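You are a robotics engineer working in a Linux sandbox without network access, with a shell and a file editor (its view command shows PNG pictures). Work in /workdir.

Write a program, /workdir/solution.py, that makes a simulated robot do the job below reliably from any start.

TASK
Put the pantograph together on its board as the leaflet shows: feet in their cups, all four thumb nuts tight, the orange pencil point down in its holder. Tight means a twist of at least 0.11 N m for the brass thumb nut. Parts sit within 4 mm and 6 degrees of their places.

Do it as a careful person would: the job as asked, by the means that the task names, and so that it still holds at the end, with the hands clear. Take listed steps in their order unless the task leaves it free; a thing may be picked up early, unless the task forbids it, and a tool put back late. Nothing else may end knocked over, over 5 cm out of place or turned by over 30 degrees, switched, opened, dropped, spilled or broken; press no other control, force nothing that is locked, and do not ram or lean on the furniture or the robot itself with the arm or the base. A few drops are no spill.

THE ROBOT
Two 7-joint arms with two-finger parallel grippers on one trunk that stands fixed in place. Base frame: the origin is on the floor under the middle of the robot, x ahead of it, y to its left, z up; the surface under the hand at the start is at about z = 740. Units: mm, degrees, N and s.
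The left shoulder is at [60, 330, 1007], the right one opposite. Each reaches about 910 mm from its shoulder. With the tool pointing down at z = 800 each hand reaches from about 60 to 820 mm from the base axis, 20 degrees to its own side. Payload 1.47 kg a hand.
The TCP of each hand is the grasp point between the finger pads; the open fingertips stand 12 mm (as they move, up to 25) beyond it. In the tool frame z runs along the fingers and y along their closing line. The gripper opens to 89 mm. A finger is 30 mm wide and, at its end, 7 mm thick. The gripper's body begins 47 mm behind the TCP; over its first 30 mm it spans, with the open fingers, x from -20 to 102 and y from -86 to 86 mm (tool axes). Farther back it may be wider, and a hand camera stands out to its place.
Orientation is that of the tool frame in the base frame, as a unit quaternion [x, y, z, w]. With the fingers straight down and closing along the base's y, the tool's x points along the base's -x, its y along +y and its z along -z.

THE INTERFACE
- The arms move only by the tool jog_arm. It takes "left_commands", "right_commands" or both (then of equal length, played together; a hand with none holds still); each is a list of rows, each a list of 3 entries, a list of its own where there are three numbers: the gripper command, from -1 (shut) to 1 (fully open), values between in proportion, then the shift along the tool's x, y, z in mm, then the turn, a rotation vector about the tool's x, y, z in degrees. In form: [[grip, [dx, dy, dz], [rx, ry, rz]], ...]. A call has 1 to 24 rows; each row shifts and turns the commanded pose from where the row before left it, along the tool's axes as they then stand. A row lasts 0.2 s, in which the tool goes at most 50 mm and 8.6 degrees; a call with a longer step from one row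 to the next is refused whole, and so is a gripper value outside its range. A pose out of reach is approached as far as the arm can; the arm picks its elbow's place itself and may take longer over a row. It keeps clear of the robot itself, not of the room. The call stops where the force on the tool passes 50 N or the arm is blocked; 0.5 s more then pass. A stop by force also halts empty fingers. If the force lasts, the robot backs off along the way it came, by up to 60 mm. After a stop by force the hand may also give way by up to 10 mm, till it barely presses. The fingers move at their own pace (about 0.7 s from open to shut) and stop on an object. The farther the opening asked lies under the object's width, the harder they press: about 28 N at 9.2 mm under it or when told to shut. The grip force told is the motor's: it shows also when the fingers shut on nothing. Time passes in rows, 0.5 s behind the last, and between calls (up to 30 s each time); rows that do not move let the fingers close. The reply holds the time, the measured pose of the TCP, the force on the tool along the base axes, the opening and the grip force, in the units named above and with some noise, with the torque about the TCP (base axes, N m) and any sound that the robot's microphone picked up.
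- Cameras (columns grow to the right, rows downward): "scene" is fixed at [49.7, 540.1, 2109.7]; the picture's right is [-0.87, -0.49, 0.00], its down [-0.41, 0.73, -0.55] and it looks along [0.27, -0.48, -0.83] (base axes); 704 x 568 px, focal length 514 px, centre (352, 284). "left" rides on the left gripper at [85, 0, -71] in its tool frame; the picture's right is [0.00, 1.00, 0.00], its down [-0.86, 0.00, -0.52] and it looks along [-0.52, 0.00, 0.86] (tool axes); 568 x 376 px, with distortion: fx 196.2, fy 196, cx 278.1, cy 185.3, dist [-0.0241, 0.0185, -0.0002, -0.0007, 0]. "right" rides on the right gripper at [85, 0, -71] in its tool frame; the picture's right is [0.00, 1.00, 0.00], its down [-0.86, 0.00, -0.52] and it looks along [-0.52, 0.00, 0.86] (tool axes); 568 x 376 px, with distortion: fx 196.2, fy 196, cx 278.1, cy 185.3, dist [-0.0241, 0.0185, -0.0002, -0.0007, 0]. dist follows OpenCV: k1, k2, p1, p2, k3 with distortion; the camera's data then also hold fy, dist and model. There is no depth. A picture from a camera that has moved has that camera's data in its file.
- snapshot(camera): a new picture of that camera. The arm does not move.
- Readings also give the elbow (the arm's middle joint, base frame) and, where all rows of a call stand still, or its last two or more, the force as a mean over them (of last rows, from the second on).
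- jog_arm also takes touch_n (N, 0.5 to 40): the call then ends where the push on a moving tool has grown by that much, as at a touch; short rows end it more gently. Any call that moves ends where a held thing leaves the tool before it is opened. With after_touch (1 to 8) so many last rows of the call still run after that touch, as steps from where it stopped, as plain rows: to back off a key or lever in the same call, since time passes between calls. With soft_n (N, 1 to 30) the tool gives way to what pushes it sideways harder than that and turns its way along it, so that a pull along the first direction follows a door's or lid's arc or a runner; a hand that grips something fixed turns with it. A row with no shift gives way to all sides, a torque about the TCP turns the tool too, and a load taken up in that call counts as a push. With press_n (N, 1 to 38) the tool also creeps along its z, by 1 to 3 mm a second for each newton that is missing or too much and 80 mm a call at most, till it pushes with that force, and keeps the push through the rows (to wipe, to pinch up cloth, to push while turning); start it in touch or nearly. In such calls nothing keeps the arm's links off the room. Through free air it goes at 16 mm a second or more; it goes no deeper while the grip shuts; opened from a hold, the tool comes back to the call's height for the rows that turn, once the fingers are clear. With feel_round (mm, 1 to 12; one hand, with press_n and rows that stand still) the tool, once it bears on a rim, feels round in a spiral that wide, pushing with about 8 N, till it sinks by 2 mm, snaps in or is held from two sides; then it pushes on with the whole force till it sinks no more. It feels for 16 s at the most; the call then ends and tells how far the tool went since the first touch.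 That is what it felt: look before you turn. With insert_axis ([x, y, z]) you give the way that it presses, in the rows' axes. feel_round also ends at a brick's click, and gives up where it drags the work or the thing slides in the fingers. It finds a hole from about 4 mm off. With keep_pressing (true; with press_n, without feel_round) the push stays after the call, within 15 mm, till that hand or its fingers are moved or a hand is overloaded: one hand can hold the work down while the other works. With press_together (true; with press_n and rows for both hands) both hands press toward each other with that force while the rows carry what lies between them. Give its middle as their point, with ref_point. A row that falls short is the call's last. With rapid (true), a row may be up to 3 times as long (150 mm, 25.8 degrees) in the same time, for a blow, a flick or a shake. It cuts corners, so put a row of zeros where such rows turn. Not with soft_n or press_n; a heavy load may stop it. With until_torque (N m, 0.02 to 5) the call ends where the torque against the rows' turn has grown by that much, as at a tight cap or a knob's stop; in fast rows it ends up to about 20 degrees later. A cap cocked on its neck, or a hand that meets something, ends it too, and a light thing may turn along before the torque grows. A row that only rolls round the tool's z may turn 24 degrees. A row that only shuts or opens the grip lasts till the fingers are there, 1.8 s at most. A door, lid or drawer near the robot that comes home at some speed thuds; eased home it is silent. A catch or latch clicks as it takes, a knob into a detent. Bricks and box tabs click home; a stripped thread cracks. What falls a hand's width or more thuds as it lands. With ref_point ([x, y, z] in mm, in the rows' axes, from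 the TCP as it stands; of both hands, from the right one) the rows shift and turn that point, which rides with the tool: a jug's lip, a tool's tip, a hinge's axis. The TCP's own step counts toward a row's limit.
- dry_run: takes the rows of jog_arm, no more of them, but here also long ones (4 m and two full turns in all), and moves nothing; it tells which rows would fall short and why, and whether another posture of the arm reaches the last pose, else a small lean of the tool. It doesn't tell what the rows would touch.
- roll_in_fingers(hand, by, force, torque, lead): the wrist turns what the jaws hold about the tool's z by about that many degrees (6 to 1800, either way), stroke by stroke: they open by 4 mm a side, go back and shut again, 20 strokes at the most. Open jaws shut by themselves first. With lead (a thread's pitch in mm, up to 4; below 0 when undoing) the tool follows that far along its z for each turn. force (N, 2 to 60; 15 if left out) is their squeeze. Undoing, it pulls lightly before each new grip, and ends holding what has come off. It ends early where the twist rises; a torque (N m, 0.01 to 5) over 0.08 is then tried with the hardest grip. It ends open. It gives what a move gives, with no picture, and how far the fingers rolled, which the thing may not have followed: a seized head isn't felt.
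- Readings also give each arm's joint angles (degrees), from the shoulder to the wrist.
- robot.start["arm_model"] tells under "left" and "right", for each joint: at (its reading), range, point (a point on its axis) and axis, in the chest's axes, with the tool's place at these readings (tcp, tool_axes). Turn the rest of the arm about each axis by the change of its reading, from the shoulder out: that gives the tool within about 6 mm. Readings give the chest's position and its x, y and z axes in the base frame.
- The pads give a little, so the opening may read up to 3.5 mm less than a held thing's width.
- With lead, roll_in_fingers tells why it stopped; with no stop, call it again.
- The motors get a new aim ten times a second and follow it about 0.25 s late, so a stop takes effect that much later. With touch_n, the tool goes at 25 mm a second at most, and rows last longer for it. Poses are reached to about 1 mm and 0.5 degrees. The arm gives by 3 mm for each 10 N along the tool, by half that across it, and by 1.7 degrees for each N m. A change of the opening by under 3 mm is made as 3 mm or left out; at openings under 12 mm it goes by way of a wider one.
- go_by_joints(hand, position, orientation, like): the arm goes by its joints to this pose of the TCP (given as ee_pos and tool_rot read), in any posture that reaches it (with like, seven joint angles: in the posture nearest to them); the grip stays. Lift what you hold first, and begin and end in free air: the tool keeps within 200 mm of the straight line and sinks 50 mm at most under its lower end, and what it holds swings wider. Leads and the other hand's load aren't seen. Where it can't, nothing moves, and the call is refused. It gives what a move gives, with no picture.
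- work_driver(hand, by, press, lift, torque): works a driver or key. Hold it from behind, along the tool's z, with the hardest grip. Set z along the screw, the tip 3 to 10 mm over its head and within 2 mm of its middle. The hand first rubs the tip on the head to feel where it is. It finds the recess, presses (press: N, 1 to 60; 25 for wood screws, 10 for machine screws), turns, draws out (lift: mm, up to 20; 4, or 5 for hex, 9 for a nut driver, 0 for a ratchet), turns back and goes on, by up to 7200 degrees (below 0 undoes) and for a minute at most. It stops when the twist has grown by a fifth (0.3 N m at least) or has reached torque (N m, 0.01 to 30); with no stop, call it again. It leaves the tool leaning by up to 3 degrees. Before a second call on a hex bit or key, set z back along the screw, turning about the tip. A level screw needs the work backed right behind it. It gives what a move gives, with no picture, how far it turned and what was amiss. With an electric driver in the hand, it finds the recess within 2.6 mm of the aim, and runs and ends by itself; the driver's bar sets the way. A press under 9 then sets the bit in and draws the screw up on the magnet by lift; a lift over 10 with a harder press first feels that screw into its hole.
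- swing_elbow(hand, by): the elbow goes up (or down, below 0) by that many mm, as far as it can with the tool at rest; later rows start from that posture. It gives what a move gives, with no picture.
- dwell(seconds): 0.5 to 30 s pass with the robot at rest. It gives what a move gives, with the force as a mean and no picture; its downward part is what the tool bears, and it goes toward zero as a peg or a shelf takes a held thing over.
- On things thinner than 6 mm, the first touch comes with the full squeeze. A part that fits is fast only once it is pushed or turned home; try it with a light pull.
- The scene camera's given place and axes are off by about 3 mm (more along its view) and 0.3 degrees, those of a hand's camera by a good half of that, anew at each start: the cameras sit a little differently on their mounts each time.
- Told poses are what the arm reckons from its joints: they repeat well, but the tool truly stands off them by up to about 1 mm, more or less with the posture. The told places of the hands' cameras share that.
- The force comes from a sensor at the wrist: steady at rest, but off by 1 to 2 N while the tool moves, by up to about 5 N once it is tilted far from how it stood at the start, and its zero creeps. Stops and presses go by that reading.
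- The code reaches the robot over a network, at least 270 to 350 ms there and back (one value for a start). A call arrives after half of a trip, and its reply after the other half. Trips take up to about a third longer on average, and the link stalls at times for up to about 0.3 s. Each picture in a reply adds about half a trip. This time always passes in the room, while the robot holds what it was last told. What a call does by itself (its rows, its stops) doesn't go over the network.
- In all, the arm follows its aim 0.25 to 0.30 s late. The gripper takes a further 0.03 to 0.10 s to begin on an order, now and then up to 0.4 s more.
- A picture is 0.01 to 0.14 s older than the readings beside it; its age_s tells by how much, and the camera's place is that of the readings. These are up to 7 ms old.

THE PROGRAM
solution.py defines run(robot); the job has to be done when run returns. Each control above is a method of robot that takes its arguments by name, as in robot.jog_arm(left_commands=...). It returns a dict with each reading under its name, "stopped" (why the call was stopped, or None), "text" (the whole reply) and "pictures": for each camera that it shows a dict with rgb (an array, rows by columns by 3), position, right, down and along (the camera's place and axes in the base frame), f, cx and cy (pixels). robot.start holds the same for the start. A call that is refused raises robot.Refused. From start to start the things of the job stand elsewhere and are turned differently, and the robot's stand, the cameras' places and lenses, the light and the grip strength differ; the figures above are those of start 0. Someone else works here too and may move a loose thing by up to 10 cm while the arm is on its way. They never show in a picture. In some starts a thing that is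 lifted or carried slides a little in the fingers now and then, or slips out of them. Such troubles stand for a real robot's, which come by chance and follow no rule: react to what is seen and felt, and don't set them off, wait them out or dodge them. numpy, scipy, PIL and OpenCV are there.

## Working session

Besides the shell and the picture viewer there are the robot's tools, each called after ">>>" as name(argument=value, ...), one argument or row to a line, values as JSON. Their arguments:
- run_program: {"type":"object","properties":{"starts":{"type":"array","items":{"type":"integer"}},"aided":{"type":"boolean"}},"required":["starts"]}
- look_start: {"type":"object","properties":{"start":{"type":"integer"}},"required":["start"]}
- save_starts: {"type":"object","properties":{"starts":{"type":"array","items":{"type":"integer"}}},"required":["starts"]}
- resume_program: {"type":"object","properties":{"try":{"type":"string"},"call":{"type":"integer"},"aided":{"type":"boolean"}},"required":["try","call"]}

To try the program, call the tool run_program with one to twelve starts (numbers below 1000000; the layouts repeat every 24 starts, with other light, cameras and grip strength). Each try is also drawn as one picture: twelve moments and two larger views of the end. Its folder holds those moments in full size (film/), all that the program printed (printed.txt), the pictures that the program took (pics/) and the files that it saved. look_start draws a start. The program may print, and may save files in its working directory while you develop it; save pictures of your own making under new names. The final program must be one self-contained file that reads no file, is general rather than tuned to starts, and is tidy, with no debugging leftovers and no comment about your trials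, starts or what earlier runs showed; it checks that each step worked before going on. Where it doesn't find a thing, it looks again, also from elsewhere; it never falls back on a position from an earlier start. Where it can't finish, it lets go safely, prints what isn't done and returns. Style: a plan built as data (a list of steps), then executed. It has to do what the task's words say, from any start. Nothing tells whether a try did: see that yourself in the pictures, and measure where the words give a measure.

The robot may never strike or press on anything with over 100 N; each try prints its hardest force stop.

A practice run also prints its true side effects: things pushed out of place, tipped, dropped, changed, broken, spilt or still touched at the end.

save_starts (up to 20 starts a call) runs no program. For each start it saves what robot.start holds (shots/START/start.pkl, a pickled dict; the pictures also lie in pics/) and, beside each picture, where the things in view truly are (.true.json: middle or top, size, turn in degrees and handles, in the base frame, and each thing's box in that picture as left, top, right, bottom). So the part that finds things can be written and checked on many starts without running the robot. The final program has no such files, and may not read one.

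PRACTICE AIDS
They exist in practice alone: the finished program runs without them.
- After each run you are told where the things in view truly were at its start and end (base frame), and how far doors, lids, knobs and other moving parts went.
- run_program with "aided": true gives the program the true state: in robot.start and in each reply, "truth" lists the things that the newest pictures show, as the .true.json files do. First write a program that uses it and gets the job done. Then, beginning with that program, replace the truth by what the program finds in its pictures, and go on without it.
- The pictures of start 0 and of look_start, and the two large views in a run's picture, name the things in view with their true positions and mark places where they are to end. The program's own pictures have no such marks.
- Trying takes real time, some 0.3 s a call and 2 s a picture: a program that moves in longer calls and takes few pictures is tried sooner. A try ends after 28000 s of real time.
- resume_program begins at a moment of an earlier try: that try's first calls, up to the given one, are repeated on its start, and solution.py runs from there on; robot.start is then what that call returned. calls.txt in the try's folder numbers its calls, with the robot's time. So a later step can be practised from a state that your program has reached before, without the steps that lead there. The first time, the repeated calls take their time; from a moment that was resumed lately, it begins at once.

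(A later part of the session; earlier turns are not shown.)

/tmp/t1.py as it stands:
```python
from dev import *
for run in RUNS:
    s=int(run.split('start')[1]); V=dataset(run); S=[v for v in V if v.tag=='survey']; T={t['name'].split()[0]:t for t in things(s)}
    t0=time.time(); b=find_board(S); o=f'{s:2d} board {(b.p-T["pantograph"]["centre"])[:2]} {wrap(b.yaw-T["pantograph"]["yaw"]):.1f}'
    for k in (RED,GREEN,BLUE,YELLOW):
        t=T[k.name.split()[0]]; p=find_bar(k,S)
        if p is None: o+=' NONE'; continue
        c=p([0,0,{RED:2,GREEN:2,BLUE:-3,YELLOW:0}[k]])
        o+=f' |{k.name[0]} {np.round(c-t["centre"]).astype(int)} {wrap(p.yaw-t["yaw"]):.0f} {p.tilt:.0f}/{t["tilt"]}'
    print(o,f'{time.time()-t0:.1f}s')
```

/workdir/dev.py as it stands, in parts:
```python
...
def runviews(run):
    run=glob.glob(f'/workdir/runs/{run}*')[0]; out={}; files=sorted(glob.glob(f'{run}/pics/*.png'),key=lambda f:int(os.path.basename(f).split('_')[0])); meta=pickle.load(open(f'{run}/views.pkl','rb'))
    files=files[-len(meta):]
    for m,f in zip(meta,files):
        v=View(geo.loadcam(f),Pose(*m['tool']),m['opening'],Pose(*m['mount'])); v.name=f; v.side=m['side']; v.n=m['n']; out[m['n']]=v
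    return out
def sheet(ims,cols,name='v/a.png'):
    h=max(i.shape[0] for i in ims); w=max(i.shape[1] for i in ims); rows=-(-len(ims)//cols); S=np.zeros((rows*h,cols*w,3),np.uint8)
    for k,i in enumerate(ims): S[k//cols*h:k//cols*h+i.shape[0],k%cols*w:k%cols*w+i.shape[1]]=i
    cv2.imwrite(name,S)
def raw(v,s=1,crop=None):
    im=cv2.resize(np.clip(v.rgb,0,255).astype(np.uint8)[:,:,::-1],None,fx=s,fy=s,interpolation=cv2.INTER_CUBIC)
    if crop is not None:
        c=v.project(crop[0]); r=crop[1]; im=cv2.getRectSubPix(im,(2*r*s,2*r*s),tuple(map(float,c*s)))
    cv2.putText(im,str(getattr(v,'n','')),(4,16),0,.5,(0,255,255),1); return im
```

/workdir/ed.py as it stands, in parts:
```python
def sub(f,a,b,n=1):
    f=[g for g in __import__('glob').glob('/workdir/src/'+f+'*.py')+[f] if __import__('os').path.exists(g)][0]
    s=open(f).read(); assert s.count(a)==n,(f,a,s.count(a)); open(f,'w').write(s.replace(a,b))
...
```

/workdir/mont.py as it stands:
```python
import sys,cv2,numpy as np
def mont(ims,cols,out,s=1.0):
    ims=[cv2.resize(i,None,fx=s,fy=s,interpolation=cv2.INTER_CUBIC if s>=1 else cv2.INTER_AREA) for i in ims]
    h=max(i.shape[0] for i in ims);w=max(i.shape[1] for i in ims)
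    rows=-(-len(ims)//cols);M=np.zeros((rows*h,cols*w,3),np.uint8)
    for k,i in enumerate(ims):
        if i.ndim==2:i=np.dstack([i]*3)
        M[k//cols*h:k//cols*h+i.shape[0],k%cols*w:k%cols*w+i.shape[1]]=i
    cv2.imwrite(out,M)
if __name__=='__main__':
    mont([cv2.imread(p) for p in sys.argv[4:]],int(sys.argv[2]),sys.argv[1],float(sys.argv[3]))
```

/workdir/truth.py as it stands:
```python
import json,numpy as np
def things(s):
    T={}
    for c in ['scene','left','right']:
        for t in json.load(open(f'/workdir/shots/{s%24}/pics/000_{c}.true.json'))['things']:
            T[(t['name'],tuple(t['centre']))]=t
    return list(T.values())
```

```bash
cd /workdir && grep -E "c(709|726|743) " runs/026_start4/log.txt | cut -c1-330; grep -E "c(355|372) " runs/026_start13/log.txt | cut -c1-330; awk '$1>=704 && $1<=745' runs/026_start4/joints.txt | sed -E 's/ +/ /g; s/\[ /[/g; s/E \[[^]]*\]//' | cut -c1-150; sed -n '706,730p' runs/026_start4/calls.txt | cut -c1-100
```

```text
704 l [783. 20. 837.] [9. 30. 0.] J [30. 58. -7. 59. -19. 39. 49.]  P [618. 27. 41. -53.] w 34.0 F [0.9 -1.7 -0.1] [0.25 0.09 0.15]
705 l [783. 20. 836.] [10. 30. -1.] J [30. 58. -6. 60. -19. 39. 50.]  P [617. 26. 40. -53.] w 34.0 F [1. -1.5 0. ] [0.22 0.11 0.13]
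706 l [783. 20. 808.] [10. 30. -1.] J [30. 61. -7. 59. -19. 37. 51.]  P [618. 27. 38. -54.] w 34.0 F [1.1 -1.4 -0.3] [0.21 0.11 0.13]
707 l [782. 20. 806.] [9. 30. 0.] J [31. 61. -7. 59. -20. 37. 51.]  P [617. 29. 38. -55.] w 34.0 F [0.8 -1.7 0.1] [0.23 0.08 0.14]
708 l [783. 20. 809.] [9. 30. -0.] J [30. 61. -7. 59. -19. 38. 50.]  P [619. 27. 39. -54.] w 34.0 F [1. -1.5 -0.1] [0.21 0.11 0.13]
709 l [783. 20. 808.] [9. 30. -0.] J [30. 61. -7. 59. -19. 38. 50.]  P [619. 27. 39. -54.] w 24.0 F [1. -1.4 0. ] [0.21 0.09 0.13]
710 l [788. 31. 808.] [-55. 30. -0.] J [0. 66. 35. 59. -17. 37. -34.]  P [618. -28. 39. 54.] w 24.0 F [0.9 -0.8 -0.3] [0.27 -0.03 0.09]
711 l [788. 31. 808.] [-55. 30. -0.] J [0. 66. 35. 59. -17. 37. -34.]  P [618. -28. 39. 54.] w 34.0 F [-0.3 -1.8 -0.1] [0.25 0.01 0.09]
712 l [783. 21. 811.] [9. 30. -0.] J [31. 61. -8. 59. -17. 37. 49.]  P [617. 27. 38. -54.] w 34.0 F [0.9 -1.2 -0.2] [0.2 0.1 0.11]
713 l [783. 20. 812.] [9. 30. -0.] J [31. 61. -8. 59. -17. 37. 49.]  P [618. 27. 39. -54.] w 34.0 F [1. -1.3 -0.2] [0.2 0.09 0.12]
714 l [783. 20. 812.] [9. 30. -0.] J [31. 61. -8. 59. -17. 37. 49.]  P [618. 27. 39. -54.] w 34.0 F [1.2 -1.3 -0.2] [0.19 0.13 0.11]
715 l [783. 20. 812.] [9. 30. -0.] J [31. 61. -8. 59. -17. 37. 49.]  P [618. 27. 39. -54.] w 24.0 F [1.2 -1.3 -0.1] [0.21 0.14 0.12]
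716 l [783. 21. 812.] [5. 30. -0.] J [29. 60. -6. 62. -18. 34. 45.]  P [613. 25. 36. -48.] w 24.0 F [1.9 -1.5 -0.2] [0.23 0.09 0.13]
717 l [783. 22. 812.] [1. 30. -0.] J [28. 59. -4. 64. -18. 32. 41.]  P [609. 23. 33. -43.] w 24.0 F [1.3 -1.1 0.1] [0.2 0.13 0.12]
718 l [782. 23. 812.] [-3. 30. -0.] J [26. 58. -2. 66. -18. 30. 36.]  P [605. 21. 30. -37.] w 24.0 F [2.6 -1.5 -0.1] [0.25 0.06 0.14]
719 l [783. 23. 812.] [-7. 30. -0.] J [24. 57. 0. 67. -18. 28. 31.]  P [602. 18. 28. -31.] w 24.0 F [1.7 -0.8 -0.3] [0.24 0.1 0.14]
720 l [783. 24. 812.] [-11. 30. -0.] J [22. 57. 3. 68. -18. 27. 26.]  P [599. 14. 27. -24.] w 24.0 F [1.3 -0.7 -0.3] [0.25 0.06 0.13]
721 l [783. 25. 812.] [-15. 30. -0.] J [20. 57. 6. 69. -18. 26. 21.]  P [597. 9. 25. -16.] w 24.0 F [2.5 -1.3 -0.3] [0.2 0.07 0.13]
722 l [782. 24. 812.] [-15. 30. -0.] J [20. 57. 6. 69. -18. 26. 21.]  P [597. 10. 25. -16.] w 34.0 F [1. -1.6 -0.2] [0.22 0.11 0.1 ]
723 l [782. 24. 812.] [-15. 30. -0.] J [20. 57. 6. 69. -18. 26. 21.]  P [597. 9. 25. -16.] w 34.0 F [0.6 -1.5 -0.1] [0.21 0.08 0.1 ]
724 l [782. 24. 812.] [-15. 30. -0.] J [20. 57. 6. 69. -18. 26. 21.]  P [597. 9. 25. -16.] w 34.0 F [0.8 -1.8 0. ] [0.25 0.11 0.12]
725 l [782. 20. 812.] [9. 30. -0.] J [31. 61. -9. 59. -17. 37. 49.]  P [618. 27. 39. -54.] w 34.0 F [0.8 -1.5 -0.1] [0.22 0.08 0.13]
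726 l [782. 20. 812.] [9. 30. -0.] J [31. 61. -9. 59. -17. 37. 49.]  P [618. 27. 39. -54.] w 23.5 F [1.2 -1.2 0.1] [0.2 0.12 0.14]
727 l [787. 32. 812.] [-55. 30. 0.] J [1. 65. 33. 60. -15. 37. -35.]  P [617. -28. 39. 55.] w 23.5 F [1.2 -0.9 1. ] [0.26 0.02 0.11]
728 l [787. 32. 812.] [-55. 30. -0.] J [1. 65. 33. 60. -15. 37. -35.]  P [618. -28. 39. 54.] w 34.0 F [0. -2. 0.] [0.27 0.04 0.09]
729 l [783. 20. 810.] [9. 30. -0.] J [32. 61. -10. 59. -15. 37. 48.]  P [618. 27. 39. -54.] w 34.0 F [1.2 -1.5 0.1] [0.22 0.15 0.14]
730 l [783. 20. 811.] [9. 30. -0.] J [32. 61. -10. 59. -15. 37. 48.]  P [618. 27. 39. -54.] w 34.0 F [1.2 -1.4 -0.2] [0.21 0.13 0.13]
731 l [783. 20. 811.] [9. 30. -0.] J [32. 61. -10. 59. -15. 37. 48.]  P [618. 27. 39. -54.] w 34.0 F [1.1 -1.5 -0.1] [0.23 0.12 0.14]
732 l [783. 20. 811.] [9. 30. -0.] J [32. 61. -10. 59. -15. 37. 48.]  P [618. 27. 39. -54.] w 24.0 F [1.3 -1.4 0. ] [0.21 0.16 0.13]
733 l [783. 20. 811.] [5. 30. -0.] J [31. 60. -8. 62. -15. 34. 44.]  P [614. 26. 36. -49.] w 24.0 F [1.2 -1. -0.1] [0.26 0.11 0.15]
734 l [783. 21. 811.] [1. 30. -0.] J [29. 59. -6. 64. -15. 32. 39.]  P [610. 24. 33. -43.] w 24.0 F [0.8 -0.9 -0.1] [0.25 0.1 0.14]
735 l [783. 22. 811.] [-3. 30. -0.] J [27. 58. -4. 66. -16. 29. 35.]  P [605. 21. 30. -38.] w 24.0 F [1.2 -0.8 -0.2] [0.36 0.08 0.15]
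736 l [783. 23. 810.] [-7. 30. -0.] J [25. 57. -2. 67. -16. 28. 30.]  P [602. 18. 28. -31.] w 24.0 F [0.9 -0.9 -0.3] [0.29 0.08 0.14]
737 l [783. 24. 811.] [-11. 30. -0.] J [23. 57. 1. 68. -16. 26. 25.]  P [599. 14. 26. -24.] w 24.0 F [0.7 -1.1 0. ] [0.3 0.06 0.15]
738 l [783. 25. 811.] [-15. 30. -0.] J [21. 57. 4. 69. -16. 25. 20.]  P [597. 10. 25. -16.] w 24.0 F [2.2 -1.2 -0.3] [0.24 0.03 0.12]
739 l [783. 25. 811.] [-15. 30. -0.] J [21. 57. 4. 69. -16. 25. 20.]  P [597. 10. 25. -16.] w 34.0 F [0.4 -1.6 -0.3] [0.23 0.04 0.11]
740 l [783. 25. 811.] [-15. 30. -0.] J [21. 57. 4. 69. -16. 25. 20.]  P [597. 10. 25. -16.] w 34.0 F [0.6 -1.7 -0.5] [0.23 0.07 0.11]
741 l [783. 25. 811.] [-15. 30. -0.] J [21. 57. 4. 69. -16. 25. 20.]  P [597. 10. 25. -16.] w 34.0 F [0.6 -1.6 -0.4] [0.23 0.06 0.11]
742 l [782. 20. 811.] [9. 30. -1.] J [32. 61. -10. 60. -14. 36. 48.]  P [616. 27. 38. -54.] w 34.0 F [0.9 -1.5 -0.1] [0.22 0.09 0.13]
743 l [782. 20. 811.] [9. 30. -1.] J [32. 61. -10. 60. -14. 36. 48.]  P [616. 27. 38. -54.] w 23.5 F [0.9 -1.5 -0.2] [0.22 0.06 0.11]
744 l [788. 32. 811.] [-55. 30. -0.] J [1. 65. 32. 60. -14. 36. -35.]  P [617. -28. 39. 55.] w 23.2 F [0.9 -1.2 -0.4] [0.28 -0.05 0.12]
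745 l [788. 32. 811.] [-55. 30. -0.] J [1. 65. 32. 60. -14. 36. -35.]  P [617. -28. 39. 55.] w 33.5 F [-0.1 -1.8 -0.2] [0.25 0.02 0.09]
706 1375.4 s jog_arm
707 1377.0 s jog_arm
708 1378.7 s jog_arm
709 1380.0 s jog_arm
710 1384.2 s jog_arm
711 1385.4 s jog_arm
712 1388.9 s jog_arm
713 1390.2 s dwell
714 1391.6 s dwell
715 1392.8 s jog_arm
716 1393.9 s jog_arm
717 1395.0 s jog_arm
718 1396.1 s jog_arm
719 1397.2 s jog_arm
720 1398.3 s jog_arm
721 1399.3 s jog_arm
722 1400.6 s jog_arm
723 1402.0 s dwell
724 1403.3 s dwell
725 1405.1 s jog_arm
726 1406.4 s jog_arm
727 1409.4 s jog_arm
728 1410.7 s jog_arm
729 1413.4 s jog_arm
730 1414.7 s dwell
```

```bash
cd /workdir && awk '$1>=319 && $1<=358' runs/026_start13/joints.txt | sed -E 's/ +/ /g; s/\[ /[/g; s/E \[[^]]*\]//' | cut -c1-150
```

```text
319 l [717. 41. 836.] [33. 15. 0.] J [34. 54. -12. 62. -4. 58. 62.]  P [613. 15. 59. -67.] w 34.1 F [-0.5 0. 0.5] [-0.03 -0.05 -0.02]
320 l [717. 41. 808.] [33. 15. 0.] J [34. 56. -12. 63. -4. 55. 63.]  P [611. 16. 56. -68.] w 34.1 F [-0.6 0.1 0.7] [-0.06 -0.06 -0.02]
321 l [717. 40. 810.] [33. 15. 0.] J [34. 56. -12. 62. -4. 55. 63.]  P [611. 16. 56. -68.] w 34.1 F [-0.9 0.2 0.7] [-0.07 -0.1 -0.03]
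322 l [718. 41. 808.] [33. 15. 0.] J [34. 56. -12. 62. -4. 55. 63.]  P [611. 16. 56. -68.] w 34.1 F [-0.8 0.3 0.7] [-0.07 -0.09 -0.04]
323 l [718. 43. 808.] [33. 15. 0.] J [34. 56. -12. 62. -4. 55. 63.]  P [611. 16. 56. -68.] w 23.1 F [-2.1 2.4 1.5] [0.03 -0.06 -0.01]
324 l [721. 50. 808.] [-79. 15. -0.] J [5. 58. 26. 63. -10. 55. -56.]  P [610. -16. 55. 68.] w 23.1 F [-0.3 1.6 0.6] [-0.01 -0.11 0.02]
325 l [720. 50. 808.] [-79. 15. -0.] J [5. 58. 26. 63. -10. 55. -56.]  P [610. -16. 55. 68.] w 34.3 F [-1. 0.5 0.6] [-0.07 -0.14 0.04]
326 l [716. 42. 808.] [33. 15. -0.] J [34. 55. -12. 64. -4. 54. 63.]  P [608. 16. 54. -68.] w 34.3 F [-0.8 0.4 0.6] [-0.08 -0.09 -0.03]
327 l [716. 42. 808.] [33. 15. -0.] J [34. 55. -12. 64. -4. 54. 63.]  P [608. 16. 54. -68.] w 23.5 F [-0.8 0.8 0.9] [-0.09 -0.09 -0.03]
328 l [721. 51. 808.] [-79. 15. -0.] J [5. 58. 25. 63. -10. 55. -57.]  P [610. -16. 56. 68.] w 23.5 F [-1.8 3.9 0.8] [-0.03 -0.08 0.02]
329 l [720. 51. 808.] [-80. 15. 0.] J [5. 58. 25. 64. -10. 54. -57.]  P [609. -16. 55. 69.] w 33.7 F [-0.8 0.3 0.6] [-0.04 -0.1 0.03]
330 l [716. 42. 808.] [33. 15. -0.] J [35. 55. -13. 64. -3. 53. 63.]  P [608. 16. 54. -68.] w 33.7 F [-1. 0.5 0.1] [-0.08 -0.13 -0.04]
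331 l [716. 42. 808.] [33. 15. -0.] J [35. 55. -13. 64. -3. 53. 62.]  P [608. 16. 54. -68.] w 24.0 F [-0.9 0.9 0.5] [-0.08 -0.08 -0.03]
332 l [720. 52. 809.] [-80. 15. 0.] J [5. 58. 25. 63. -9. 55. -57.]  P [610. -16. 55. 69.] w 24.0 F [-1.1 3.2 0.7] [0.09 -0.11 0.04]
333 l [720. 50. 808.] [-80. 15. 0.] J [5. 58. 25. 63. -9. 55. -57.]  P [610. -16. 55. 68.] w 34.1 F [-1. 0.3 0.6] [-0.04 -0.13 0.04]
334 l [717. 43. 809.] [32. 15. -0.] J [35. 55. -13. 64. -3. 54. 62.]  P [608. 16. 54. -68.] w 34.1 F [-0.5 0.4 0.4] [-0.08 -0.06 -0.02]
335 l [717. 43. 809.] [33. 15. -0.] J [35. 55. -13. 64. -3. 54. 62.]  P [609. 16. 55. -68.] w 23.5 F [-1.1 0.9 2. ] [-0.07 -0.05 -0.01]
336 l [721. 52. 809.] [-79. 15. -0.] J [5. 58. 25. 63. -9. 55. -57.]  P [610. -16. 55. 69.] w 23.5 F [-0.6 -0.9 1.1] [0.01 -0.08 0.04]
337 l [721. 52. 809.] [-79. 15. -0.] J [5. 58. 25. 63. -9. 55. -57.]  P [610. -16. 55. 69.] w 33.7 F [-0.8 -0.1 0.9] [0.04 -0.11 0.03]
338 l [717. 42. 809.] [33. 15. -0.] J [35. 55. -13. 64. -3. 54. 62.]  P [608. 16. 55. -68.] w 33.7 F [-0.8 0.1 0.3] [-0.04 -0.09 -0.03]
339 l [717. 42. 809.] [33. 15. -0.] J [35. 55. -13. 64. -3. 54. 62.]  P [608. 16. 55. -68.] w 23.5 F [-0.6 0. 0.4] [-0.01 -0.07 -0.01]
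340 l [721. 52. 809.] [-79. 15. 0.] J [5. 58. 25. 63. -9. 55. -57.]  P [610. -16. 55. 68.] w 23.5 F [-2.2 0.4 0.6] [0.01 -0.04 0.04]
341 l [721. 52. 809.] [-79. 15. 0.] J [5. 57. 25. 63. -9. 54. -57.]  P [610. -16. 55. 68.] w 33.7 F [-0.4 0. 0.8] [0.02 -0.04 0.01]
342 l [717. 42. 809.] [33. 15. 0.] J [35. 56. -13. 63. -3. 54. 62.]  P [611. 16. 56. -68.] w 33.7 F [-0.5 -0.1 0.7] [-0.02 -0.04 -0.01]
343 l [717. 42. 809.] [33. 15. 0.] J [35. 56. -13. 63. -3. 54. 62.]  P [610. 16. 56. -68.] w 24.0 F [-1.3 1. 0.8] [-0.04 -0.06 -0.01]
344 l [721. 52. 809.] [-79. 15. 0.] J [5. 57. 24. 63. -9. 54. -57.]  P [610. -16. 55. 68.] w 24.0 F [-1.6 0.3 0.6] [-0.06 -0.12 0.02]
345 l [721. 51. 810.] [-79. 15. 0.] J [5. 57. 24. 64. -9. 54. -57.]  P [609. -16. 55. 68.] w 34.1 F [-0.9 0.7 0.5] [-0.11 -0.12 0.03]
346 l [717. 42. 810.] [33. 15. -0.] J [35. 56. -13. 63. -2. 55. 62.]  P [611. 16. 56. -68.] w 34.1 F [-0.7 0.4 0.4] [-0.09 -0.07 -0.04]
347 l [717. 42. 810.] [33. 15. -0.] J [35. 56. -13. 63. -2. 55. 62.]  P [610. 16. 56. -68.] w 24.0 F [-1.3 1.1 0.8] [-0.09 -0.06 -0.03]
348 l [720. 52. 810.] [-79. 15. 0.] J [5. 57. 24. 63. -9. 55. -57.]  P [609. -16. 55. 68.] w 24.0 F [-0.8 0.7 0.5] [-0.06 -0.12 0.03]
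349 l [720. 52. 810.] [-79. 15. 0.] J [5. 57. 24. 64. -9. 55. -57.]  P [609. -16. 55. 68.] w 34.1 F [-0.8 0.4 0.4] [-0.06 -0.1 0.03]
350 l [717. 42. 811.] [33. 15. -0.] J [35. 55. -13. 64. -2. 54. 62.]  P [609. 16. 55. -68.] w 34.1 F [-0.8 0.1 0.4] [-0.05 -0.09 -0.02]
351 l [717. 42. 811.] [33. 15. -0.] J [35. 55. -13. 64. -2. 54. 62.]  P [609. 16. 55. -68.] w 23.1 F [-1.1 0.5 0.6] [-0.03 -0.11 -0.02]
352 l [720. 51. 810.] [-79. 15. 0.] J [5. 57. 24. 64. -8. 54. -57.]  P [609. -16. 55. 68.] w 23.1 F [-1. 0.1 0.6] [0.02 -0.07 0.01]
353 l [720. 51. 810.] [-79. 15. 0.] J [5. 57. 24. 64. -8. 54. -57.]  P [609. -16. 55. 68.] w 33.7 F [-0.6 0. 0.7] [0. -0.07 0.02]
354 l [718. 45. 806.] [33. 15. 0.] J [35. 56. -14. 64. -2. 54. 62.]  P [609. 16. 55. -68.] w 33.7 F [-0.8 0.5 0.6] [-0.1 -0.08 -0.04]
355 l [718. 44. 805.] [33. 15. -0.] J [35. 56. -14. 64. -2. 54. 62.]  P [609. 16. 55. -68.] w 23.5 F [0.9 -1.9 0.5] [-0.09 -0.07 -0.03]
356 l [717. 46. 805.] [21. 15. -0.] J [33. 53. -11. 70. -3. 48. 51.]  P [596. 15. 49. -56.] w 23.5 F [-1.2 0.6 1.1] [-0.17 -0.05 -0.03]
357 l [717. 45. 806.] [21. 15. -0.] J [33. 53. -11. 70. -3. 48. 51.]  P [597. 15. 49. -56.] w 34.3 F [-0.9 0. 0.7] [-0.04 -0.1 -0.01]
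358 l [717. 44. 806.] [33. 15. 0.] J [35. 56. -14. 64. -2. 54. 62.]  P [609. 16. 55. -68.] w 34.3 F [-0.7 -0.1 0.7] [-0.01 -0.06 -0.01]
```

```bash
cd /workdir && grep -E "c(710|727|744) " runs/026_start4/log.txt | cut -c1-400; grep -E "c(356|373|398) " runs/026_start13/log.txt | cut -c1-400; cat runs/026*/log.txt | grep STOP | sed -E 's/^.*STOP (left|right) //; s/row [0-9]+ \((left|right) hand\)//; s/[0-9.]+/N/g' | cut -c1-150 | sort | uniq -c; awk '$1>=354 && $1<=400' runs/026_start13/joints.txt | sed -E 's/ +/ /g; s/\[ /[/g; s/E \[[^]]*\]//; s/J \[[^]]*\]//; s/P \[[^]]*\]//' | cut -c1-150 | sed -n '17,50p'
```

```text
[2427s c710 p107] STOP left stopped in row 8 (left hand): the torque grew by the amount asked; the commanded pose is now the measured one
[2427s c710 p107] turn 24.00 [794.08  21.52 788.44] [794.44  21.8  788.23] [-0.02  0.1  -0.  ] -0.06 False [  0.  66.  35.  59. -17.  37. -34.]
[2464s c727 p107] STOP left stopped in row 8 (left hand): the torque grew by the amount asked; the commanded pose is now the measured one
[2464s c727 p107] turn 23.50 [793.38  21.55 792.13] [793.86  22.66 791.81] [-0.04  0.23 -0.  ] -0.05 False [  1.  65.  33.  60. -15.  37. -35.]
[2499s c744 p107] STOP left stopped in row 8 (left hand): the torque grew by the amount asked; the commanded pose is now the measured one
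[2499s c744 p107] turn 23.20 [793.67  21.73 790.88] [794.16  22.17 790.76] [-0.  0. -0.] -0.01 False [  1.  65.  32.  60. -14.  36. -35.]
[1119s c356 p65] STOP left stopped in row 3 (left hand): the torque grew by the amount asked; the commanded pose is now the measured one
[1119s c356 p65] turn 23.50 [722.35  47.6  785.44] [722.12  47.93 785.54] [ 1.58 -2.48  0.  ] -0.02 False [ 33.  53. -11.  70.  -3.  48.  51.]
[1188s c373 p65] STOP left stopped in row 7 (left hand): the torque grew by the amount asked; the commanded pose is now the measured one
[1188s c373 p65] turn 23.10 [721.46  46.87 786.33] [721.59  46.53 786.14] [-0.3   0.46 -0.  ] 0.02 False [24. 48.  0. 77. -5. 40. 17.]
[1322s c398 p65] STOP left stopped in row 3 (left hand): the torque grew by the amount asked; the commanded pose is now the measured one
[1322s c398 p65] turn 23.50 [721.63  47.28 785.8 ] [722.01  47.39 786.01] [ 0.05 -0.07 -0.  ] 0.00 False [ 33.  53. -11.  69.  -3.  48.  50.]
    354 stopped in : the force on the tool changed by as much as was asked; the commanded pose now lies on the row's line, as far along as the tool got
      1 stopped in : the held thing left the tool; the commanded pose is now the measured one
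     67 stopped in : the torque grew by the amount asked; the commanded pose is now the measured one
370 l [716. 46. 806.] [9. 15. 0.]    w 33.7 F [-0.7 0.2 0.4] [-0.04 -0.07 -0.02]
371 l [717. 44. 806.] [33. 15. -0.]    w 33.7 F [-0.6 0.3 0.5] [-0.07 -0.04 -0.03]
372 l [717. 44. 806.] [33. 15. -0.]    w 23.1 F [-1. 0.7 0.8] [-0.07 -0.04 -0.03]
373 l [716. 48. 806.] [-11. 15. -0.]    w 23.1 F [-1.5 0.2 0.2] [-0.08 -0.09 -0.02]
374 l [716. 47. 806.] [-11. 15. -0.]    w 34.3 F [-1. 0.1 0.4] [-0.02 -0.1 0. ]
375 l [717. 45. 805.] [33. 15. -0.]    w 34.3 F [-0.9 0. 0.3] [-0.03 -0.11 -0.02]
376 l [717. 45. 806.] [33. 15. -0.]    w 34.3 F [-1. 0. 0.5] [-0.03 -0.11 -0.02]
377 l [717. 45. 806.] [33. 15. -0.]    w 34.3 F [-0.9 -0.1 0.5] [-0.02 -0.09 -0.02]
378 l [717. 45. 806.] [33. 15. -0.]    w 24.0 F [-1.1 0. 0.5] [-0.03 -0.12 -0.02]
379 l [717. 45. 806.] [29. 15. -0.]    w 24.0 F [-0.7 0.5 0.8] [-0.08 -0.09 -0.01]
380 l [717. 45. 806.] [24. 15. -0.]    w 24.0 F [-0.9 -0.1 0.3] [-0.02 -0.09 0. ]
381 l [716. 45. 806.] [21. 15. -0.]    w 24.0 F [0.7 -0.3 0.3] [-0.09 -0.09 0. ]
382 l [717. 45. 806.] [17. 15. -0.]    w 24.0 F [-0.4 -0.1 0.4] [-0.06 -0.07 0.05]
383 l [716. 46. 806.] [13. 15. -0.]    w 24.0 F [0.6 -0.1 0.7] [-0.11 -0.06 0.03]
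384 l [716. 46. 806.] [9. 15. -0.]    w 24.0 F [-0.1 0. 0.7] [-0.03 -0.09 0. ]
385 l [716. 47. 806.] [5. 15. -0.]    w 24.0 F [0.2 -0.8 0.4] [-0.08 -0.14 -0.03]
386 l [716. 47. 806.] [1. 15. -0.]    w 24.0 F [-0.3 -0.3 0.4] [-0.02 -0.09 0.01]
387 l [717. 47. 806.] [-3. 15. -0.]    w 24.0 F [-1.1 -0.1 0.7] [-0.08 -0.03 0. ]
388 l [716. 48. 806.] [-7. 15. -0.]    w 24.0 F [-0.2 -0.6 1.2] [-0.14 0.04 0.02]
389 l [716. 48. 806.] [-11. 15. -0.]    w 24.0 F [0.2 -1.9 0.3] [-0.04 -0.12 0.02]
390 l [717. 49. 806.] [-15. 15. -0.]    w 24.0 F [0. -0.3 0.7] [-0.04 -0.04 0.01]
391 l [717. 49. 806.] [-19. 15. -0.]    w 24.0 F [1.2 -2.4 0.5] [0.02 -0.03 0.03]
392 l [717. 49. 806.] [-23. 15. -0.]    w 24.0 F [1.1 -2.5 0.8] [0.02 -0.05 0.03]
393 l [716. 50. 806.] [-23. 15. -0.]    w 33.7 F [-0.6 0.3 0.8] [-0.04 -0.04 0. ]
394 l [716. 50. 806.] [-23. 15. -0.]    w 33.7 F [-0.7 0.3 0.7] [-0.05 -0.05 0. ]
395 l [716. 50. 806.] [-23. 15. -0.]    w 33.7 F [-0.7 0.1 0.8] [-0.02 -0.05 0.01]
396 l [717. 44. 806.] [33. 15. 0.]    w 33.7 F [-0.6 0.7 0.5] [-0.12 -0.05 -0.03]
397 l [717. 44. 806.] [33. 15. 0.]    w 23.5 F [-0.6 0.6 0.8] [-0.12 -0.04 -0.04]
398 l [717. 45. 806.] [21. 15. -0.]    w 23.5 F [-1.1 0.2 0.8] [-0.15 -0.02 -0.04]
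399 l [717. 45. 806.] [22. 15. -0.]    w 33.7 F [-0.9 0. 0.3] [-0.02 -0.1 -0.02]
400 l [717. 44. 806.] [33. 15. -0.]    w 33.7 F [-1. 0. 0.4] [-0.02 -0.11 -0.03]
```

```bash
cd /workdir && j(){ awk -v a=$2 -v b=$3 '$1>=a && $1<=b' runs/026_start$1/joints.txt | sed -E 's/ +/ /g; s/\[ /[/g; s/ w .*//' | cut -c1-150; }; l(){ sed -E 's/^\[[0-9]+s c([0-9]+) p([0-9]+)\]/\1 p\2/' runs/026_start$1/log.txt | awk -v a=$2 -v b=$3 '$1>=a && $1<=b' | sed -E 's/ +/ /g' | cut -c1-${4:-150}; }; j 22 27 37; echo; j 21 603 610; echo; l 4 147 200; echo; l 4 432 470; l 4 605 630; echo; l 18 1063 1110
```

```text
27 r [535. -360. 945.] [0. 31. 0.] J [-33. -14. 31. 146. 29. 16. -26.] E [50. -291. 1302.] P [305. 7. 14. -12.]
28 r [535. -360. 945.] [0. 31. 0.] J [-33. -14. 31. 146. 29. 16. -26.] E [50. -291. 1302.] P [305. 7. 14. -12.]
30 r [642. 94. 916.] [115. 2. -10.] J [17. 53. 38. 57. -32. 68. -66.] E [299. -225. 1151.] P [618. 0. 64. -79.]
31 r [637. 99. 910.] [116. 2. -9.] J [30. 48. 12. 58. -10. 64. -75.] E [274. -194. 1163.] P [618. 0. 64. -79.]
32 r [643. 94. 916.] [115. 2. -10.] J [30. 48. 11. 58. -9. 65. -75.] E [274. -194. 1163.] P [619. -0. 64. -79.]
34 r [659. 76. 919.] [34. 26. -0.] J [37. 36. -3. 85. 3. 34. -2.] E [233. -204. 1214.] P [558. -1. 34. 0.]
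35 r [659. 76. 919.] [34. 26. -0.] J [37. 36. -3. 85. 3. 34. -2.] E [233. -204. 1214.] P [558. -1. 34. 0.]
36 r [659. 76. 949.] [34. 26. -0.] J [37. 34. -3. 82. 2. 38. -1.] E [228. -208. 1221.] P [564. -1. 38. 0.]
37 l [550. 490. 940.] [18. 5. 0.] J [-11. 6. -7. 115. 1. 53. -0.] E [142. 353. 1292.] P [452. 0. 53. -0.]

603 r [704. -12. 826.] [-78. -2. 10.] J [41. 54. -25. 65. 24. 55. 94.] E [275. -171. 1138.] P [604. -1. 52. 105.]
604 r [704. -12. 826.] [-78. -2. 10.] J [41. 54. -25. 65. 24. 55. 94.] E [275. -171. 1138.] P [604. -1. 52. 105.]
606 r [704. -12. 826.] [-78. -2. 10.] J [41. 54. -25. 65. 24. 55. 94.] E [275. -171. 1138.] P [604. -1. 52. 105.]
607 r [700. -14. 855.] [-78. -2. 10.] J [42. 51. -26. 66. 23. 57. 94.] E [268. -175. 1153.] P [602. -1. 55. 105.]
608 r [744. -469. 820.] [95. -2. -5.] J [-12. 51. 2. 67. -3. 56. -105.] E [314. -385. 1152.] P [601. -1. 57. -105.]
609 r [744. -468. 820.] [94. -2. -5.] J [-12. 51. 2. 67. -3. 56. -104.] E [314. -384. 1152.] P [601. -1. 57. -105.]
610 r [741. -468. 850.] [95. -2. -5.] J [-13. 48. 2. 67. -3. 60. -105.] E [308. -383. 1163.] P [602. -1. 60. -106.]

147 p34 SAVED s2
154 p36 find_bar blue bar (. .) -> <[ 692.7 -244. 773.7] y1.8 t2.9>
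154 p36 locate blue bar -> (. .)
154 p36 relay -> (0.56 right 982 <[626.1 -40.2 766.2] y110.0 t4.9>)
158 p37 fit reach blue bar (37) s 0.79 <[ 691.9 -244.3 773.5] y1.7 t0.2> d [-0.78 -0.37 -0.18] [-0.02 -0.17 -0.04]
158 p37 fit reach blue bar (37 37 35 36) s 0.80 <[ 692. -244.3 773.1] y1.8 t0.0> d [-0.73 -0.34 -0.51] [-0. -0.02 -0.01]
165 p38 fit in_hand blue bar (38) s 0.93 <[42. 0.9 30.4] y0.1 t170.2> d [ 0.06 -0.91 -0.09] [ 0.01 -0.13 -0.06]
165 p38 in_hand right blue bar <[42. -0. 30.3] y-0.0 t170.0> (.) -> <[42. 0.9 30.4] y0.1 t170.2>
165 p38 pick blue bar right 982 <[ 646.4 -245.4 796. ] y1.8 t170.0> (. .) -> <[42. 0.9 30.4] y0.1 t170.2>
168 p39 fit in_hand blue bar (39) s 0.96 <[41.9 0. 30.6] y0.1 t170.0> d [-0.05 0.9 -0.27] [-0.01 0.19 -0.04]
168 p39 in_hand right blue bar <[42. 0.9 30.4] y0.1 t170.2> (.) -> <[41.9 0. 30.6] y0.1 t170.0>
172 p39 put_down right blue bar <[42. 0.9 30.4] y0.1 t170.2> <[626.1 -40.2 766.2] y110.0 t4.9> 34.00 -> None
179 p41 find_bar blue bar (. .) -> <[628.3 -45.4 768.6] y109.8 t172.7>
179 p41 locate blue bar -> (. .)
179 p41 relay -> (inf None None None)
179 p41 RETRY set the blue bar in its place no hand can get a useful grip on the blue bar
187 p43 find_bar blue bar (. .) -> <[625.9 -40.1 766.5] y109.6 t8.0>
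187 p43 locate blue bar -> (. .)
191 p44 fit reach blue bar (44) s 0.97 <[626. -39.9 765.7] y109.8 t5.1> d [ 0.1 -0.24 -0.77] [-0.02 0.53 0.23]
191 p44 fit reach blue bar (44 44 42 43) s 0.90 <[626.1 -40. 766.1] y109.8 t5.4> d [ 0.02 -0.23 -0.39] [0. 0.24 0.21]

432 p72 RETRY set a nut on the red bar's middle stud the nut does not go onto its stud
433 p72 STOP left stopped in row 4 (left hand): the force on the tool changed by as much as was asked; the commanded pose now lies on the row's line, 
446 p75 nut_spots (. . .) -> ([856. 113. 755.] [973. 101. 755.] [ 946. -112. 755.] [ 964. -109. 755.])
446 p75 locate TROUBLE the thumb nut is not to be found
446 p75 RETRY set a nut on the red bar's middle stud the thumb nut is not to be found
460 p78 nut_spots (. . .) -> ([ 655. -325. 755.])
460 p78 find_nut (. . .) [ 655. -325. 755.] -> <[ 650. -321.9 758.8] y-0.5 t6.1>
460 p78 fit resting thumb nut (76 77 78) s 0.77 <[ 650.4 -322. 759. ] y0.0 t0.0> d [ 0.41 -0.17 0. ] [0. 0. 0.]
460 p78 locate thumb nut -> (. . .)
460 p78 relay -> (3.31 right 1034 <[614. -20. 762.] y10.0 t0.0>)
466 p79 fit reach thumb nut (79) s 0.97 <[ 650.1 -322.1 758.9] y-45.0 t0.0> d [-0.15 -0.25 -0.12] [ 0.02 -0.01 -0. ]
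466 p79 fit reach thumb nut (79 79 76 77 78) s 0.82 <[ 650.1 -322.2 759.1] y-45.0 t0.0> d [-0.08 -0.24 0.12] [0. 0. 0.]
605 p91 SAVED s6
616 p94 nut_spots (. . .) -> ([ 487. -583. 755.])
616 p94 locate TROUBLE the thumb nut is not to be found
616 p94 RETRY set a nut on the red bar's end stud the thumb nut is not to be found
628 p97 nut_spots (. . .) -> ([ 550. -337. 755.])
628 p97 find_nut (. . .) [ 550. -337. 755.] -> <[ 546.4 -337.2 759.4] y-0.3 t2.7>
628 p97 fit resting thumb nut (95 96 97) s 0.69 <[ 546.3 -337. 759. ] y0.0 t0.0> d [-0.12 0.21 0. ] [0. 0. 0.]
628 p97 locate thumb nut -> (. . .)

1063 p140 SAVED s12
1070 p142 find_pencil (. .) -> <[663.5 412.1 748.3] y0.0 t0.5>
1070 p142 locate pencil -> (. .)
1076 p143 fit reach pencil (143) s 0.86 <[663.5 411.9 748.3] y90.0 t0.9> d [-0.22 0.02 -0.03] [ 0.06 0.44 -0. ]
1076 p143 fit reach pencil (143 143 141 142) s 0.78 <[663.6 412.4 748.3] y90.0 t0.5> d [ 0.26 -0. -0.02] [0. 0. 0.]
1085 p144 fit in_hand pencil (144) s 0.21 <[-59. 0. 84.] y-0.0 t139.8> d [-0.03 -0.01 -0.01] [0. 0.18 0. ]
1085 p144 in_hand TROUBLE the pencil is not in the fingers
1085 p144 pick TROUBLE the pencil is not in the fingers
1085 p144 RETRY set the pencil in its holder the pencil is not in the fingers
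1086 p144 STOP left stopped in row 14 (left hand): the force on the tool changed by as much as was asked; the commanded pose now lies on the row's lin
1095 p146 find_pencil (. .) -> <[663.1 410.8 748.2] y-0.0 t1.6>
1101 p148 find_pencil (. .) -> <[663.4 411.5 748.7] y0.0 t1.3>
1101 p148 locate pencil -> (. .)
1105 p149 fit reach pencil (149) s 0.69 <[663.6 412.2 749. ] y-90.0 t1.6> d [-0.73 0.16 0.37] [ 0.19 -0.3 -0. ]
1105 p149 fit reach pencil (149 149 147 148) s 0.70 <[663.3 411.6 748.9] y-90.0 t1.3> d [-0.1 -0.07 0.27] [0. 0. 0.]
```

```bash
cd /workdir && grep -E "find_nut|resting|relay" runs/026_start21/log.txt | tail -7 | cut -c1-150;  grep -E "find_nut|resting|relay" runs/026_start13/log.txt | tail -5 | cut -c1-150; cat > t15.py <<'E'
from dev import *
ims=[]
for s,ns,p in (('19',(76,77,92,105),[773,-60,780]),('21',(98,99),[700,-10,760]),('13',(126,127),[710,-110,760])):
    V=runviews('026_start'+s)
    ims+=[raw(V[n],2,(np.array(p,float),110)) for n in ns]
sheet(ims,4)
E
python3 t15.py
```

```text
[1946s c581 p106] relay -> (inf None None None)
[1983s c593 p109] find_nut (. . .) [715. -13. 755.] -> <[714.9 -11.3 757.7] y-0.0 t179.1>
[1983s c593 p109]   fit resting thumb nut (107 108 109) s 0.85 <[715.  -11.3 758. ] y0.0 t180.0> d [ 0.08 -0.05  0.  ] [0. 0. 0.]
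[1983s c593 p109] relay -> (inf None None None)
[2020s c605 p112] find_nut (. . .) [715. -13. 755.] -> <[715.1 -11.2 757.8] y-0.0 t178.7>
[2020s c605 p112]   fit resting thumb nut (110 111 112) s 0.83 <[715.2 -11.2 758. ] y0.0 t180.0> d [ 0.08 -0.04  0.  ] [0. 0. 0.]
[2020s c605 p112] relay -> (inf None None None)
[4709s c1376 p137]   fit resting thumb nut (135 136 137) s 0.81 <[747.3 -98.4 758. ] y0.0 t180.0> d [-0.08  0.04  0.  ] [0. 0. 0.]
[4709s c1376 p137] relay -> (inf None None None)
[4733s c1388 p140] find_nut (. . .) [748. -97. 755.] -> <[747.3 -98.3 758. ] y-0.0 t179.2>
[4733s c1388 p140]   fit resting thumb nut (138 139 140) s 0.80 <[747.2 -98.3 758. ] y0.0 t180.0> d [-0.12 -0.02  0.  ] [0. 0. 0.]
[4733s c1388 p140] relay -> (inf None None None)
```

View /workdir/v/a.png

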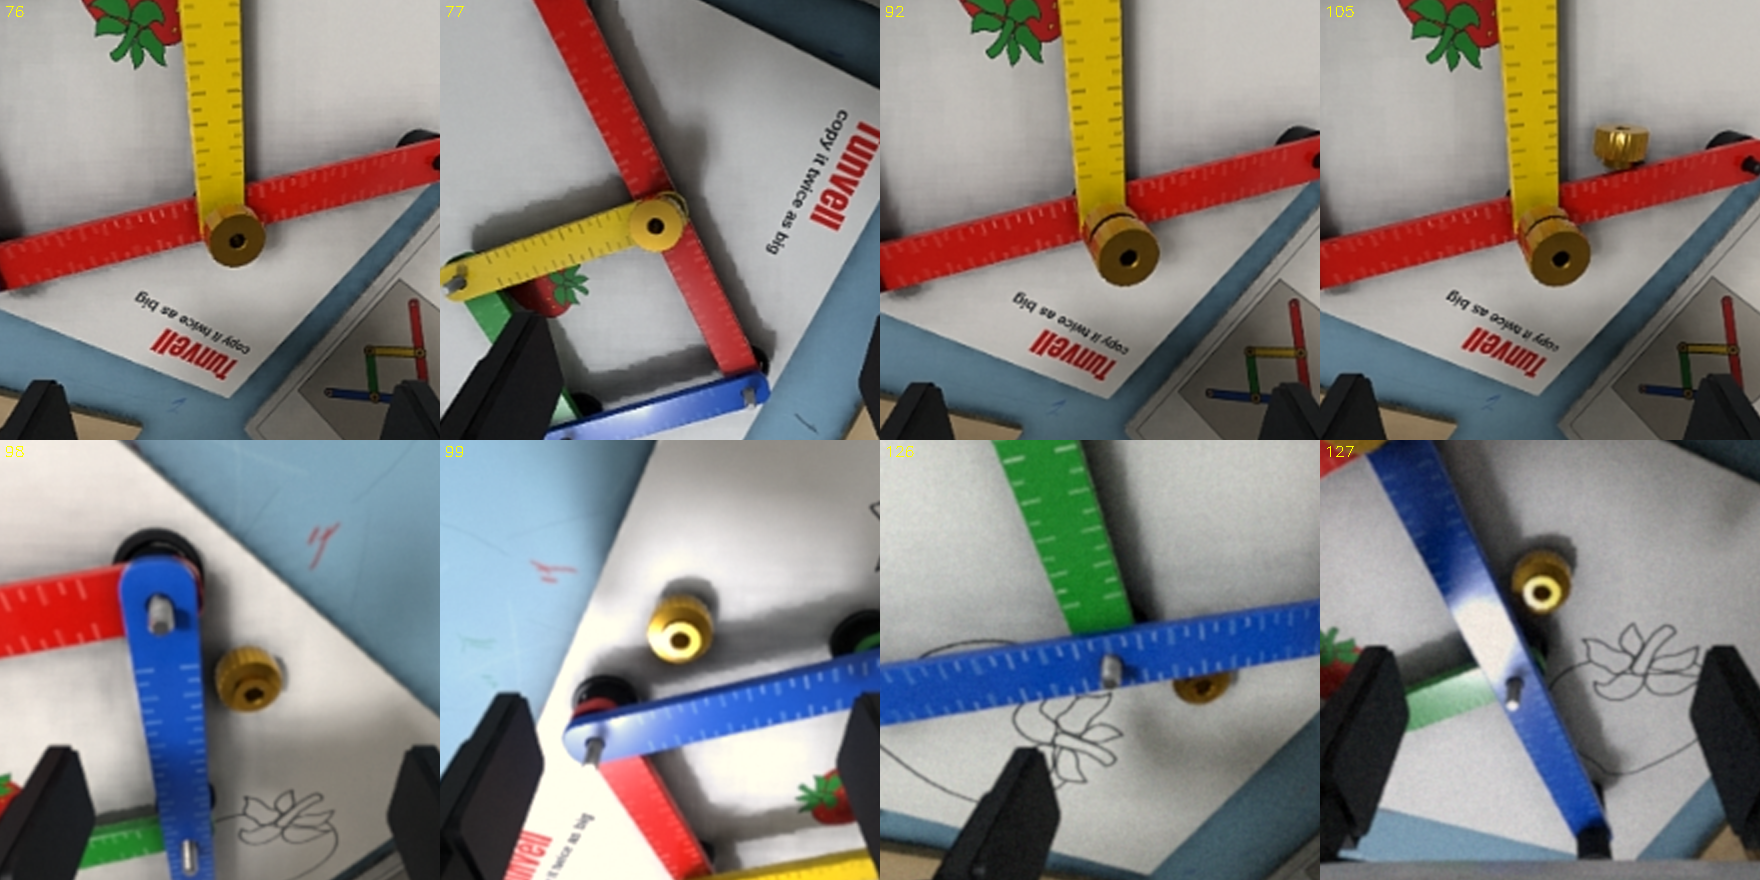

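```bash
cd /workdir && python3 - <<'E'
import re
for l in open('runs/026_start19/joints.txt'):
    n=int(l.split()[0])
    if 368<=n<=404:
        l=re.sub(r'J \[.*?\] E \[.*?\] P \[.*?\]','',l); print(re.sub(' +',' ',l).strip())
E
cat t10.py | head -40; cat t1.py | head -40; cat ed.py
```

```text
368 r [776. -58. 838.] [15. 25. 0.] w 23.1 F [ 0.6 1.6 -1.7] [-0.17 0. -0.08]
369 r [777. -59. 822.] [15. 25. 0.] w 23.1 F [ 0.8 1.1 -1.7] [-0.13 0.03 -0.05]
370 r [777. -59. 822.] [15. 25. 0.] w 23.1 F [ 0.8 1.2 -1.7] [-0.14 0.03 -0.05]
371 r [776. -58. 822.] [15. 24. 0.] w 23.1 F [ 0.8 1. -1.6] [-0.11 0.04 -0.04]
372 r [776. -60. 823.] [15. 25. 0.] w 23.1 F [ 0.9 1. -1.7] [-0.11 0.04 -0.04]
373 r [776. -59. 822.] [15. 25. 0.] w 23.1 F [ 0.8 1.2 -1.8] [-0.14 0.02 -0.05]
374 r [776. -59. 822.] [15. 25. 0.] w 23.1 F [ 0.9 1.3 -1.8] [-0.15 0.03 -0.06]
375 r [777. -59. 816.] [15. 25. -0.] w 23.1 F [ 1.6 0.9 -2.3] [-0.11 -0.02 -0.06]
376 r [777. -59. 816.] [15. 25. -0.] w 23.1 F [ 1.5 0.5 -0.8] [-0.13 -0.01 -0.05]
377 r [776. -58. 823.] [15. 25. -0.] w 23.1 F [ 0.7 1.4 -2.6] [-0.1 0.01 -0.04]
378 r [777. -59. 822.] [15. 25. -0.] w 23.1 F [ 0.7 1.3 -2.6] [-0.12 0.01 -0.05]
379 r [777. -59. 822.] [15. 25. -0.] w 23.1 F [ 0.4 1.2 -2.6] [-0.12 0.01 -0.05]
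380 r [778. -59. 822.] [15. 25. -0.] w 23.1 F [ 0.5 1. -2.7] [-0.11 0.01 -0.04]
381 r [778. -59. 822.] [15. 25. 0.] w 23.1 F [ 0.6 1. -2.7] [-0.11 0.01 -0.05]
382 r [777. -59. 823.] [15. 25. 0.] w 23.1 F [ 0.9 0.6 -2.5] [-0.11 -0.01 -0.06]
383 r [777. -59. 823.] [15. 25. 0.] w 23.1 F [ 0.9 0.8 -2.5] [-0.12 0.02 -0.06]
384 r [778. -59. 816.] [15. 25. 0.] w 23.1 F [ 0.8 1.1 -1.3] [-0.15 0.04 -0.05]
385 r [777. -59. 816.] [15. 25. 0.] w 23.1 F [ 0.9 1. -0.8] [-0.13 0.05 -0.05]
386 r [777. -59. 823.] [15. 25. 0.] w 23.1 F [ 0.7 0.9 -2.7] [-0.09 -0.01 -0.06]
387 r [776. -59. 823.] [15. 25. 0.] w 23.1 F [ 2.1 1.7 -2.4] [-0.05 -0.06 -0.07]
388 r [775. -58. 822.] [15. 25. -0.] w 23.1 F [ 3.9 3.2 -2.4] [-0.01 -0.14 -0.07]
389 r [775. -58. 822.] [15. 25. 0.] w 23.1 F [ 3.5 3.5 -2.9] [-0.01 -0.1 -0.03]
390 r [775. -59. 822.] [15. 25. 0.] w 23.1 F [ 3.6 3.7 -3.1] [-0.01 -0.07 -0.04]
391 r [775. -59. 822.] [15. 25. 0.] w 23.1 F [ 3.5 3.7 -3. ] [-0.02 -0.08 -0.04]
392 r [775. -60. 823.] [15. 25. -0.] w 23.1 F [ 3.9 3.8 -2.8] [ 0. -0.14 -0.06]
393 r [776. -60. 818.] [15. 24. -0.] w 23.1 F [ 2.3 2.3 -1.4] [-0.1 0.01 -0.05]
394 r [776. -60. 818.] [15. 24. -0.] w 23.1 F [ 3.8 3.2 -2.5] [-0.16 0.03 -0.08]
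395 r [775. -60. 824.] [15. 25. -0.] w 23.1 F [ 3.5 3.3 -3.1] [-0.05 -0.07 -0.06]
396 r [776. -59. 822.] [15. 25. -0.] w 23.1 F [-0.6 -0.6 -3.2] [-0.24 0.12 -0.07]
397 r [776. -58. 823.] [15. 25. -0.] w 23.1 F [-1.1 -1.1 -3.2] [-0.26 0.16 -0.05]
398 r [776. -57. 822.] [15. 25. -0.] w 23.1 F [-1.6 -1.3 -2.7] [-0.26 0.13 -0.04]
399 r [776. -58. 823.] [15. 25. 0.] w 23.1 F [ 0.4 0.2 -2.4] [-0.17 0. -0.07]
400 r [776. -58. 822.] [15. 25. -0.] w 23.1 F [ 0.8 1.1 -2.6] [-0.12 0. -0.05]
401 r [776. -58. 822.] [15. 25. 0.] w 23.1 F [ 0.9 1. -2.8] [-0.13 0.02 -0.05]
402 r [777. -58. 817.] [15. 25. -0.] w 23.1 F [ 4. 0.7 -3.6] [-0.16 -0.14 -0.06]
403 r [777. -58. 817.] [15. 25. -0.] w 23.1 F [ 3.8 0.3 -2.2] [-0.23 -0.03 -0.06]
404 r [776. -57. 824.] [15. 25. 0.] w 23.1 F [ 0.9 1.2 -2.6] [-0.11 0.02 -0.03]
from dev import *
back=(TABLE-(FIELD[...,0]<520)+np.clip(FIELD[...,0]-900,0,90)*3*(abs(FIELD[...,1]-150)<170)).astype(np.float32)
for s in (range(24) if len(sys.argv)<2 else map(int,sys.argv[1:])):
    S=truescene(s); B=S['board'].pose; P=B(APEX+2*FALLING); o=f'{s:2d}'; t0=time.time()
    tg=dict(red=between(B(PIVOT),B(APEX),769),green=between(B(TRACER),B(BLUE_JOINT),769),blue=between(B(APEX),P,775),yellow=between(B(TRACER),B(RED_JOINT),775),pencil=Pose(P))
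    for n,t in tg.items():
        th=S[n]; G=GRIPS[th.kind]; rel=Relief([x for x in S.values() if x is not th],back)
        picks={side:G.costs(side,th.pose,rel)[0] for side in SHOULDER}; wanted={side:G.costs(side,t,rel)[0]+G.prices for side in SHOULDER}
        c,side=min(((picks[side]+wanted[side]).min(),side) for side in SHOULDER)
        if c>5:
            r=G.relay(rel,picks,wanted); o+=f' |{n[0]} {c:.1f} (best {min(w.min() for w in wanted.values()):.1f}) relay {r[0]:.1f}'
            if r[1]: o+=f' {r[1][0]} {r[3].p.round().astype(int)} {r[3].yaw:.0f} t{r[3].tilt:.0f}'
        th.pose=t
    print(o,f'{time.time()-t0:.1f}s',flush=True)
from dev import *
for run in RUNS:
    s,V,B=calibrated(run); S=[v for v in V if v.tag=='survey']; T={t['name'].split()[0]:t for t in things(s)}
    t0=time.time(); o=f'{s:2d}'; known=[]
    for k in (RED,GREEN,BLUE,YELLOW):
        t=T[k.name.split()[0]]; p=find_bar(k,S)
        if p is None: o+=' NONE'; continue
        c=p([0,0,{RED:2,GREEN:2,BLUE:-3,YELLOW:0}[k]]); known.append((k,p))
        o+=f' |{k.name[0]} {np.round(c-t["centre"]).astype(int)} {wrap(p.yaw-t["yaw"]):.0f} {p.tilt:.0f}/{t["tilt"]}'
    p=find_pencil(S); o+=f' |p {np.round(p(52.5*UP)-T["jumbo"]["centre"]).astype(int)} {p.tilt:.0f}' if p else ' NONE'
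    print(o,f'{time.time()-t0:.1f}s'); t0=time.time()
def sub(f,a,b,n=1):
    f=[g for g in __import__('glob').glob('/workdir/src/'+f+'*.py')+[f] if __import__('os').path.exists(g)][0]
    s=open(f).read(); assert s.count(a)==n,(f,a,s.count(a)); open(f,'w').write(s.replace(a,b))
def between(f,a,b,new):
    f=[g for g in __import__('glob').glob('/workdir/src/'+f+'*.py')+[f] if __import__('os').path.exists(g)][0]
    s=open(f).read(); i=s.index(a); j=len(s) if b is None else s.index(b,i+1); open(f,'w').write(s[:i]+new+s[j:])
```

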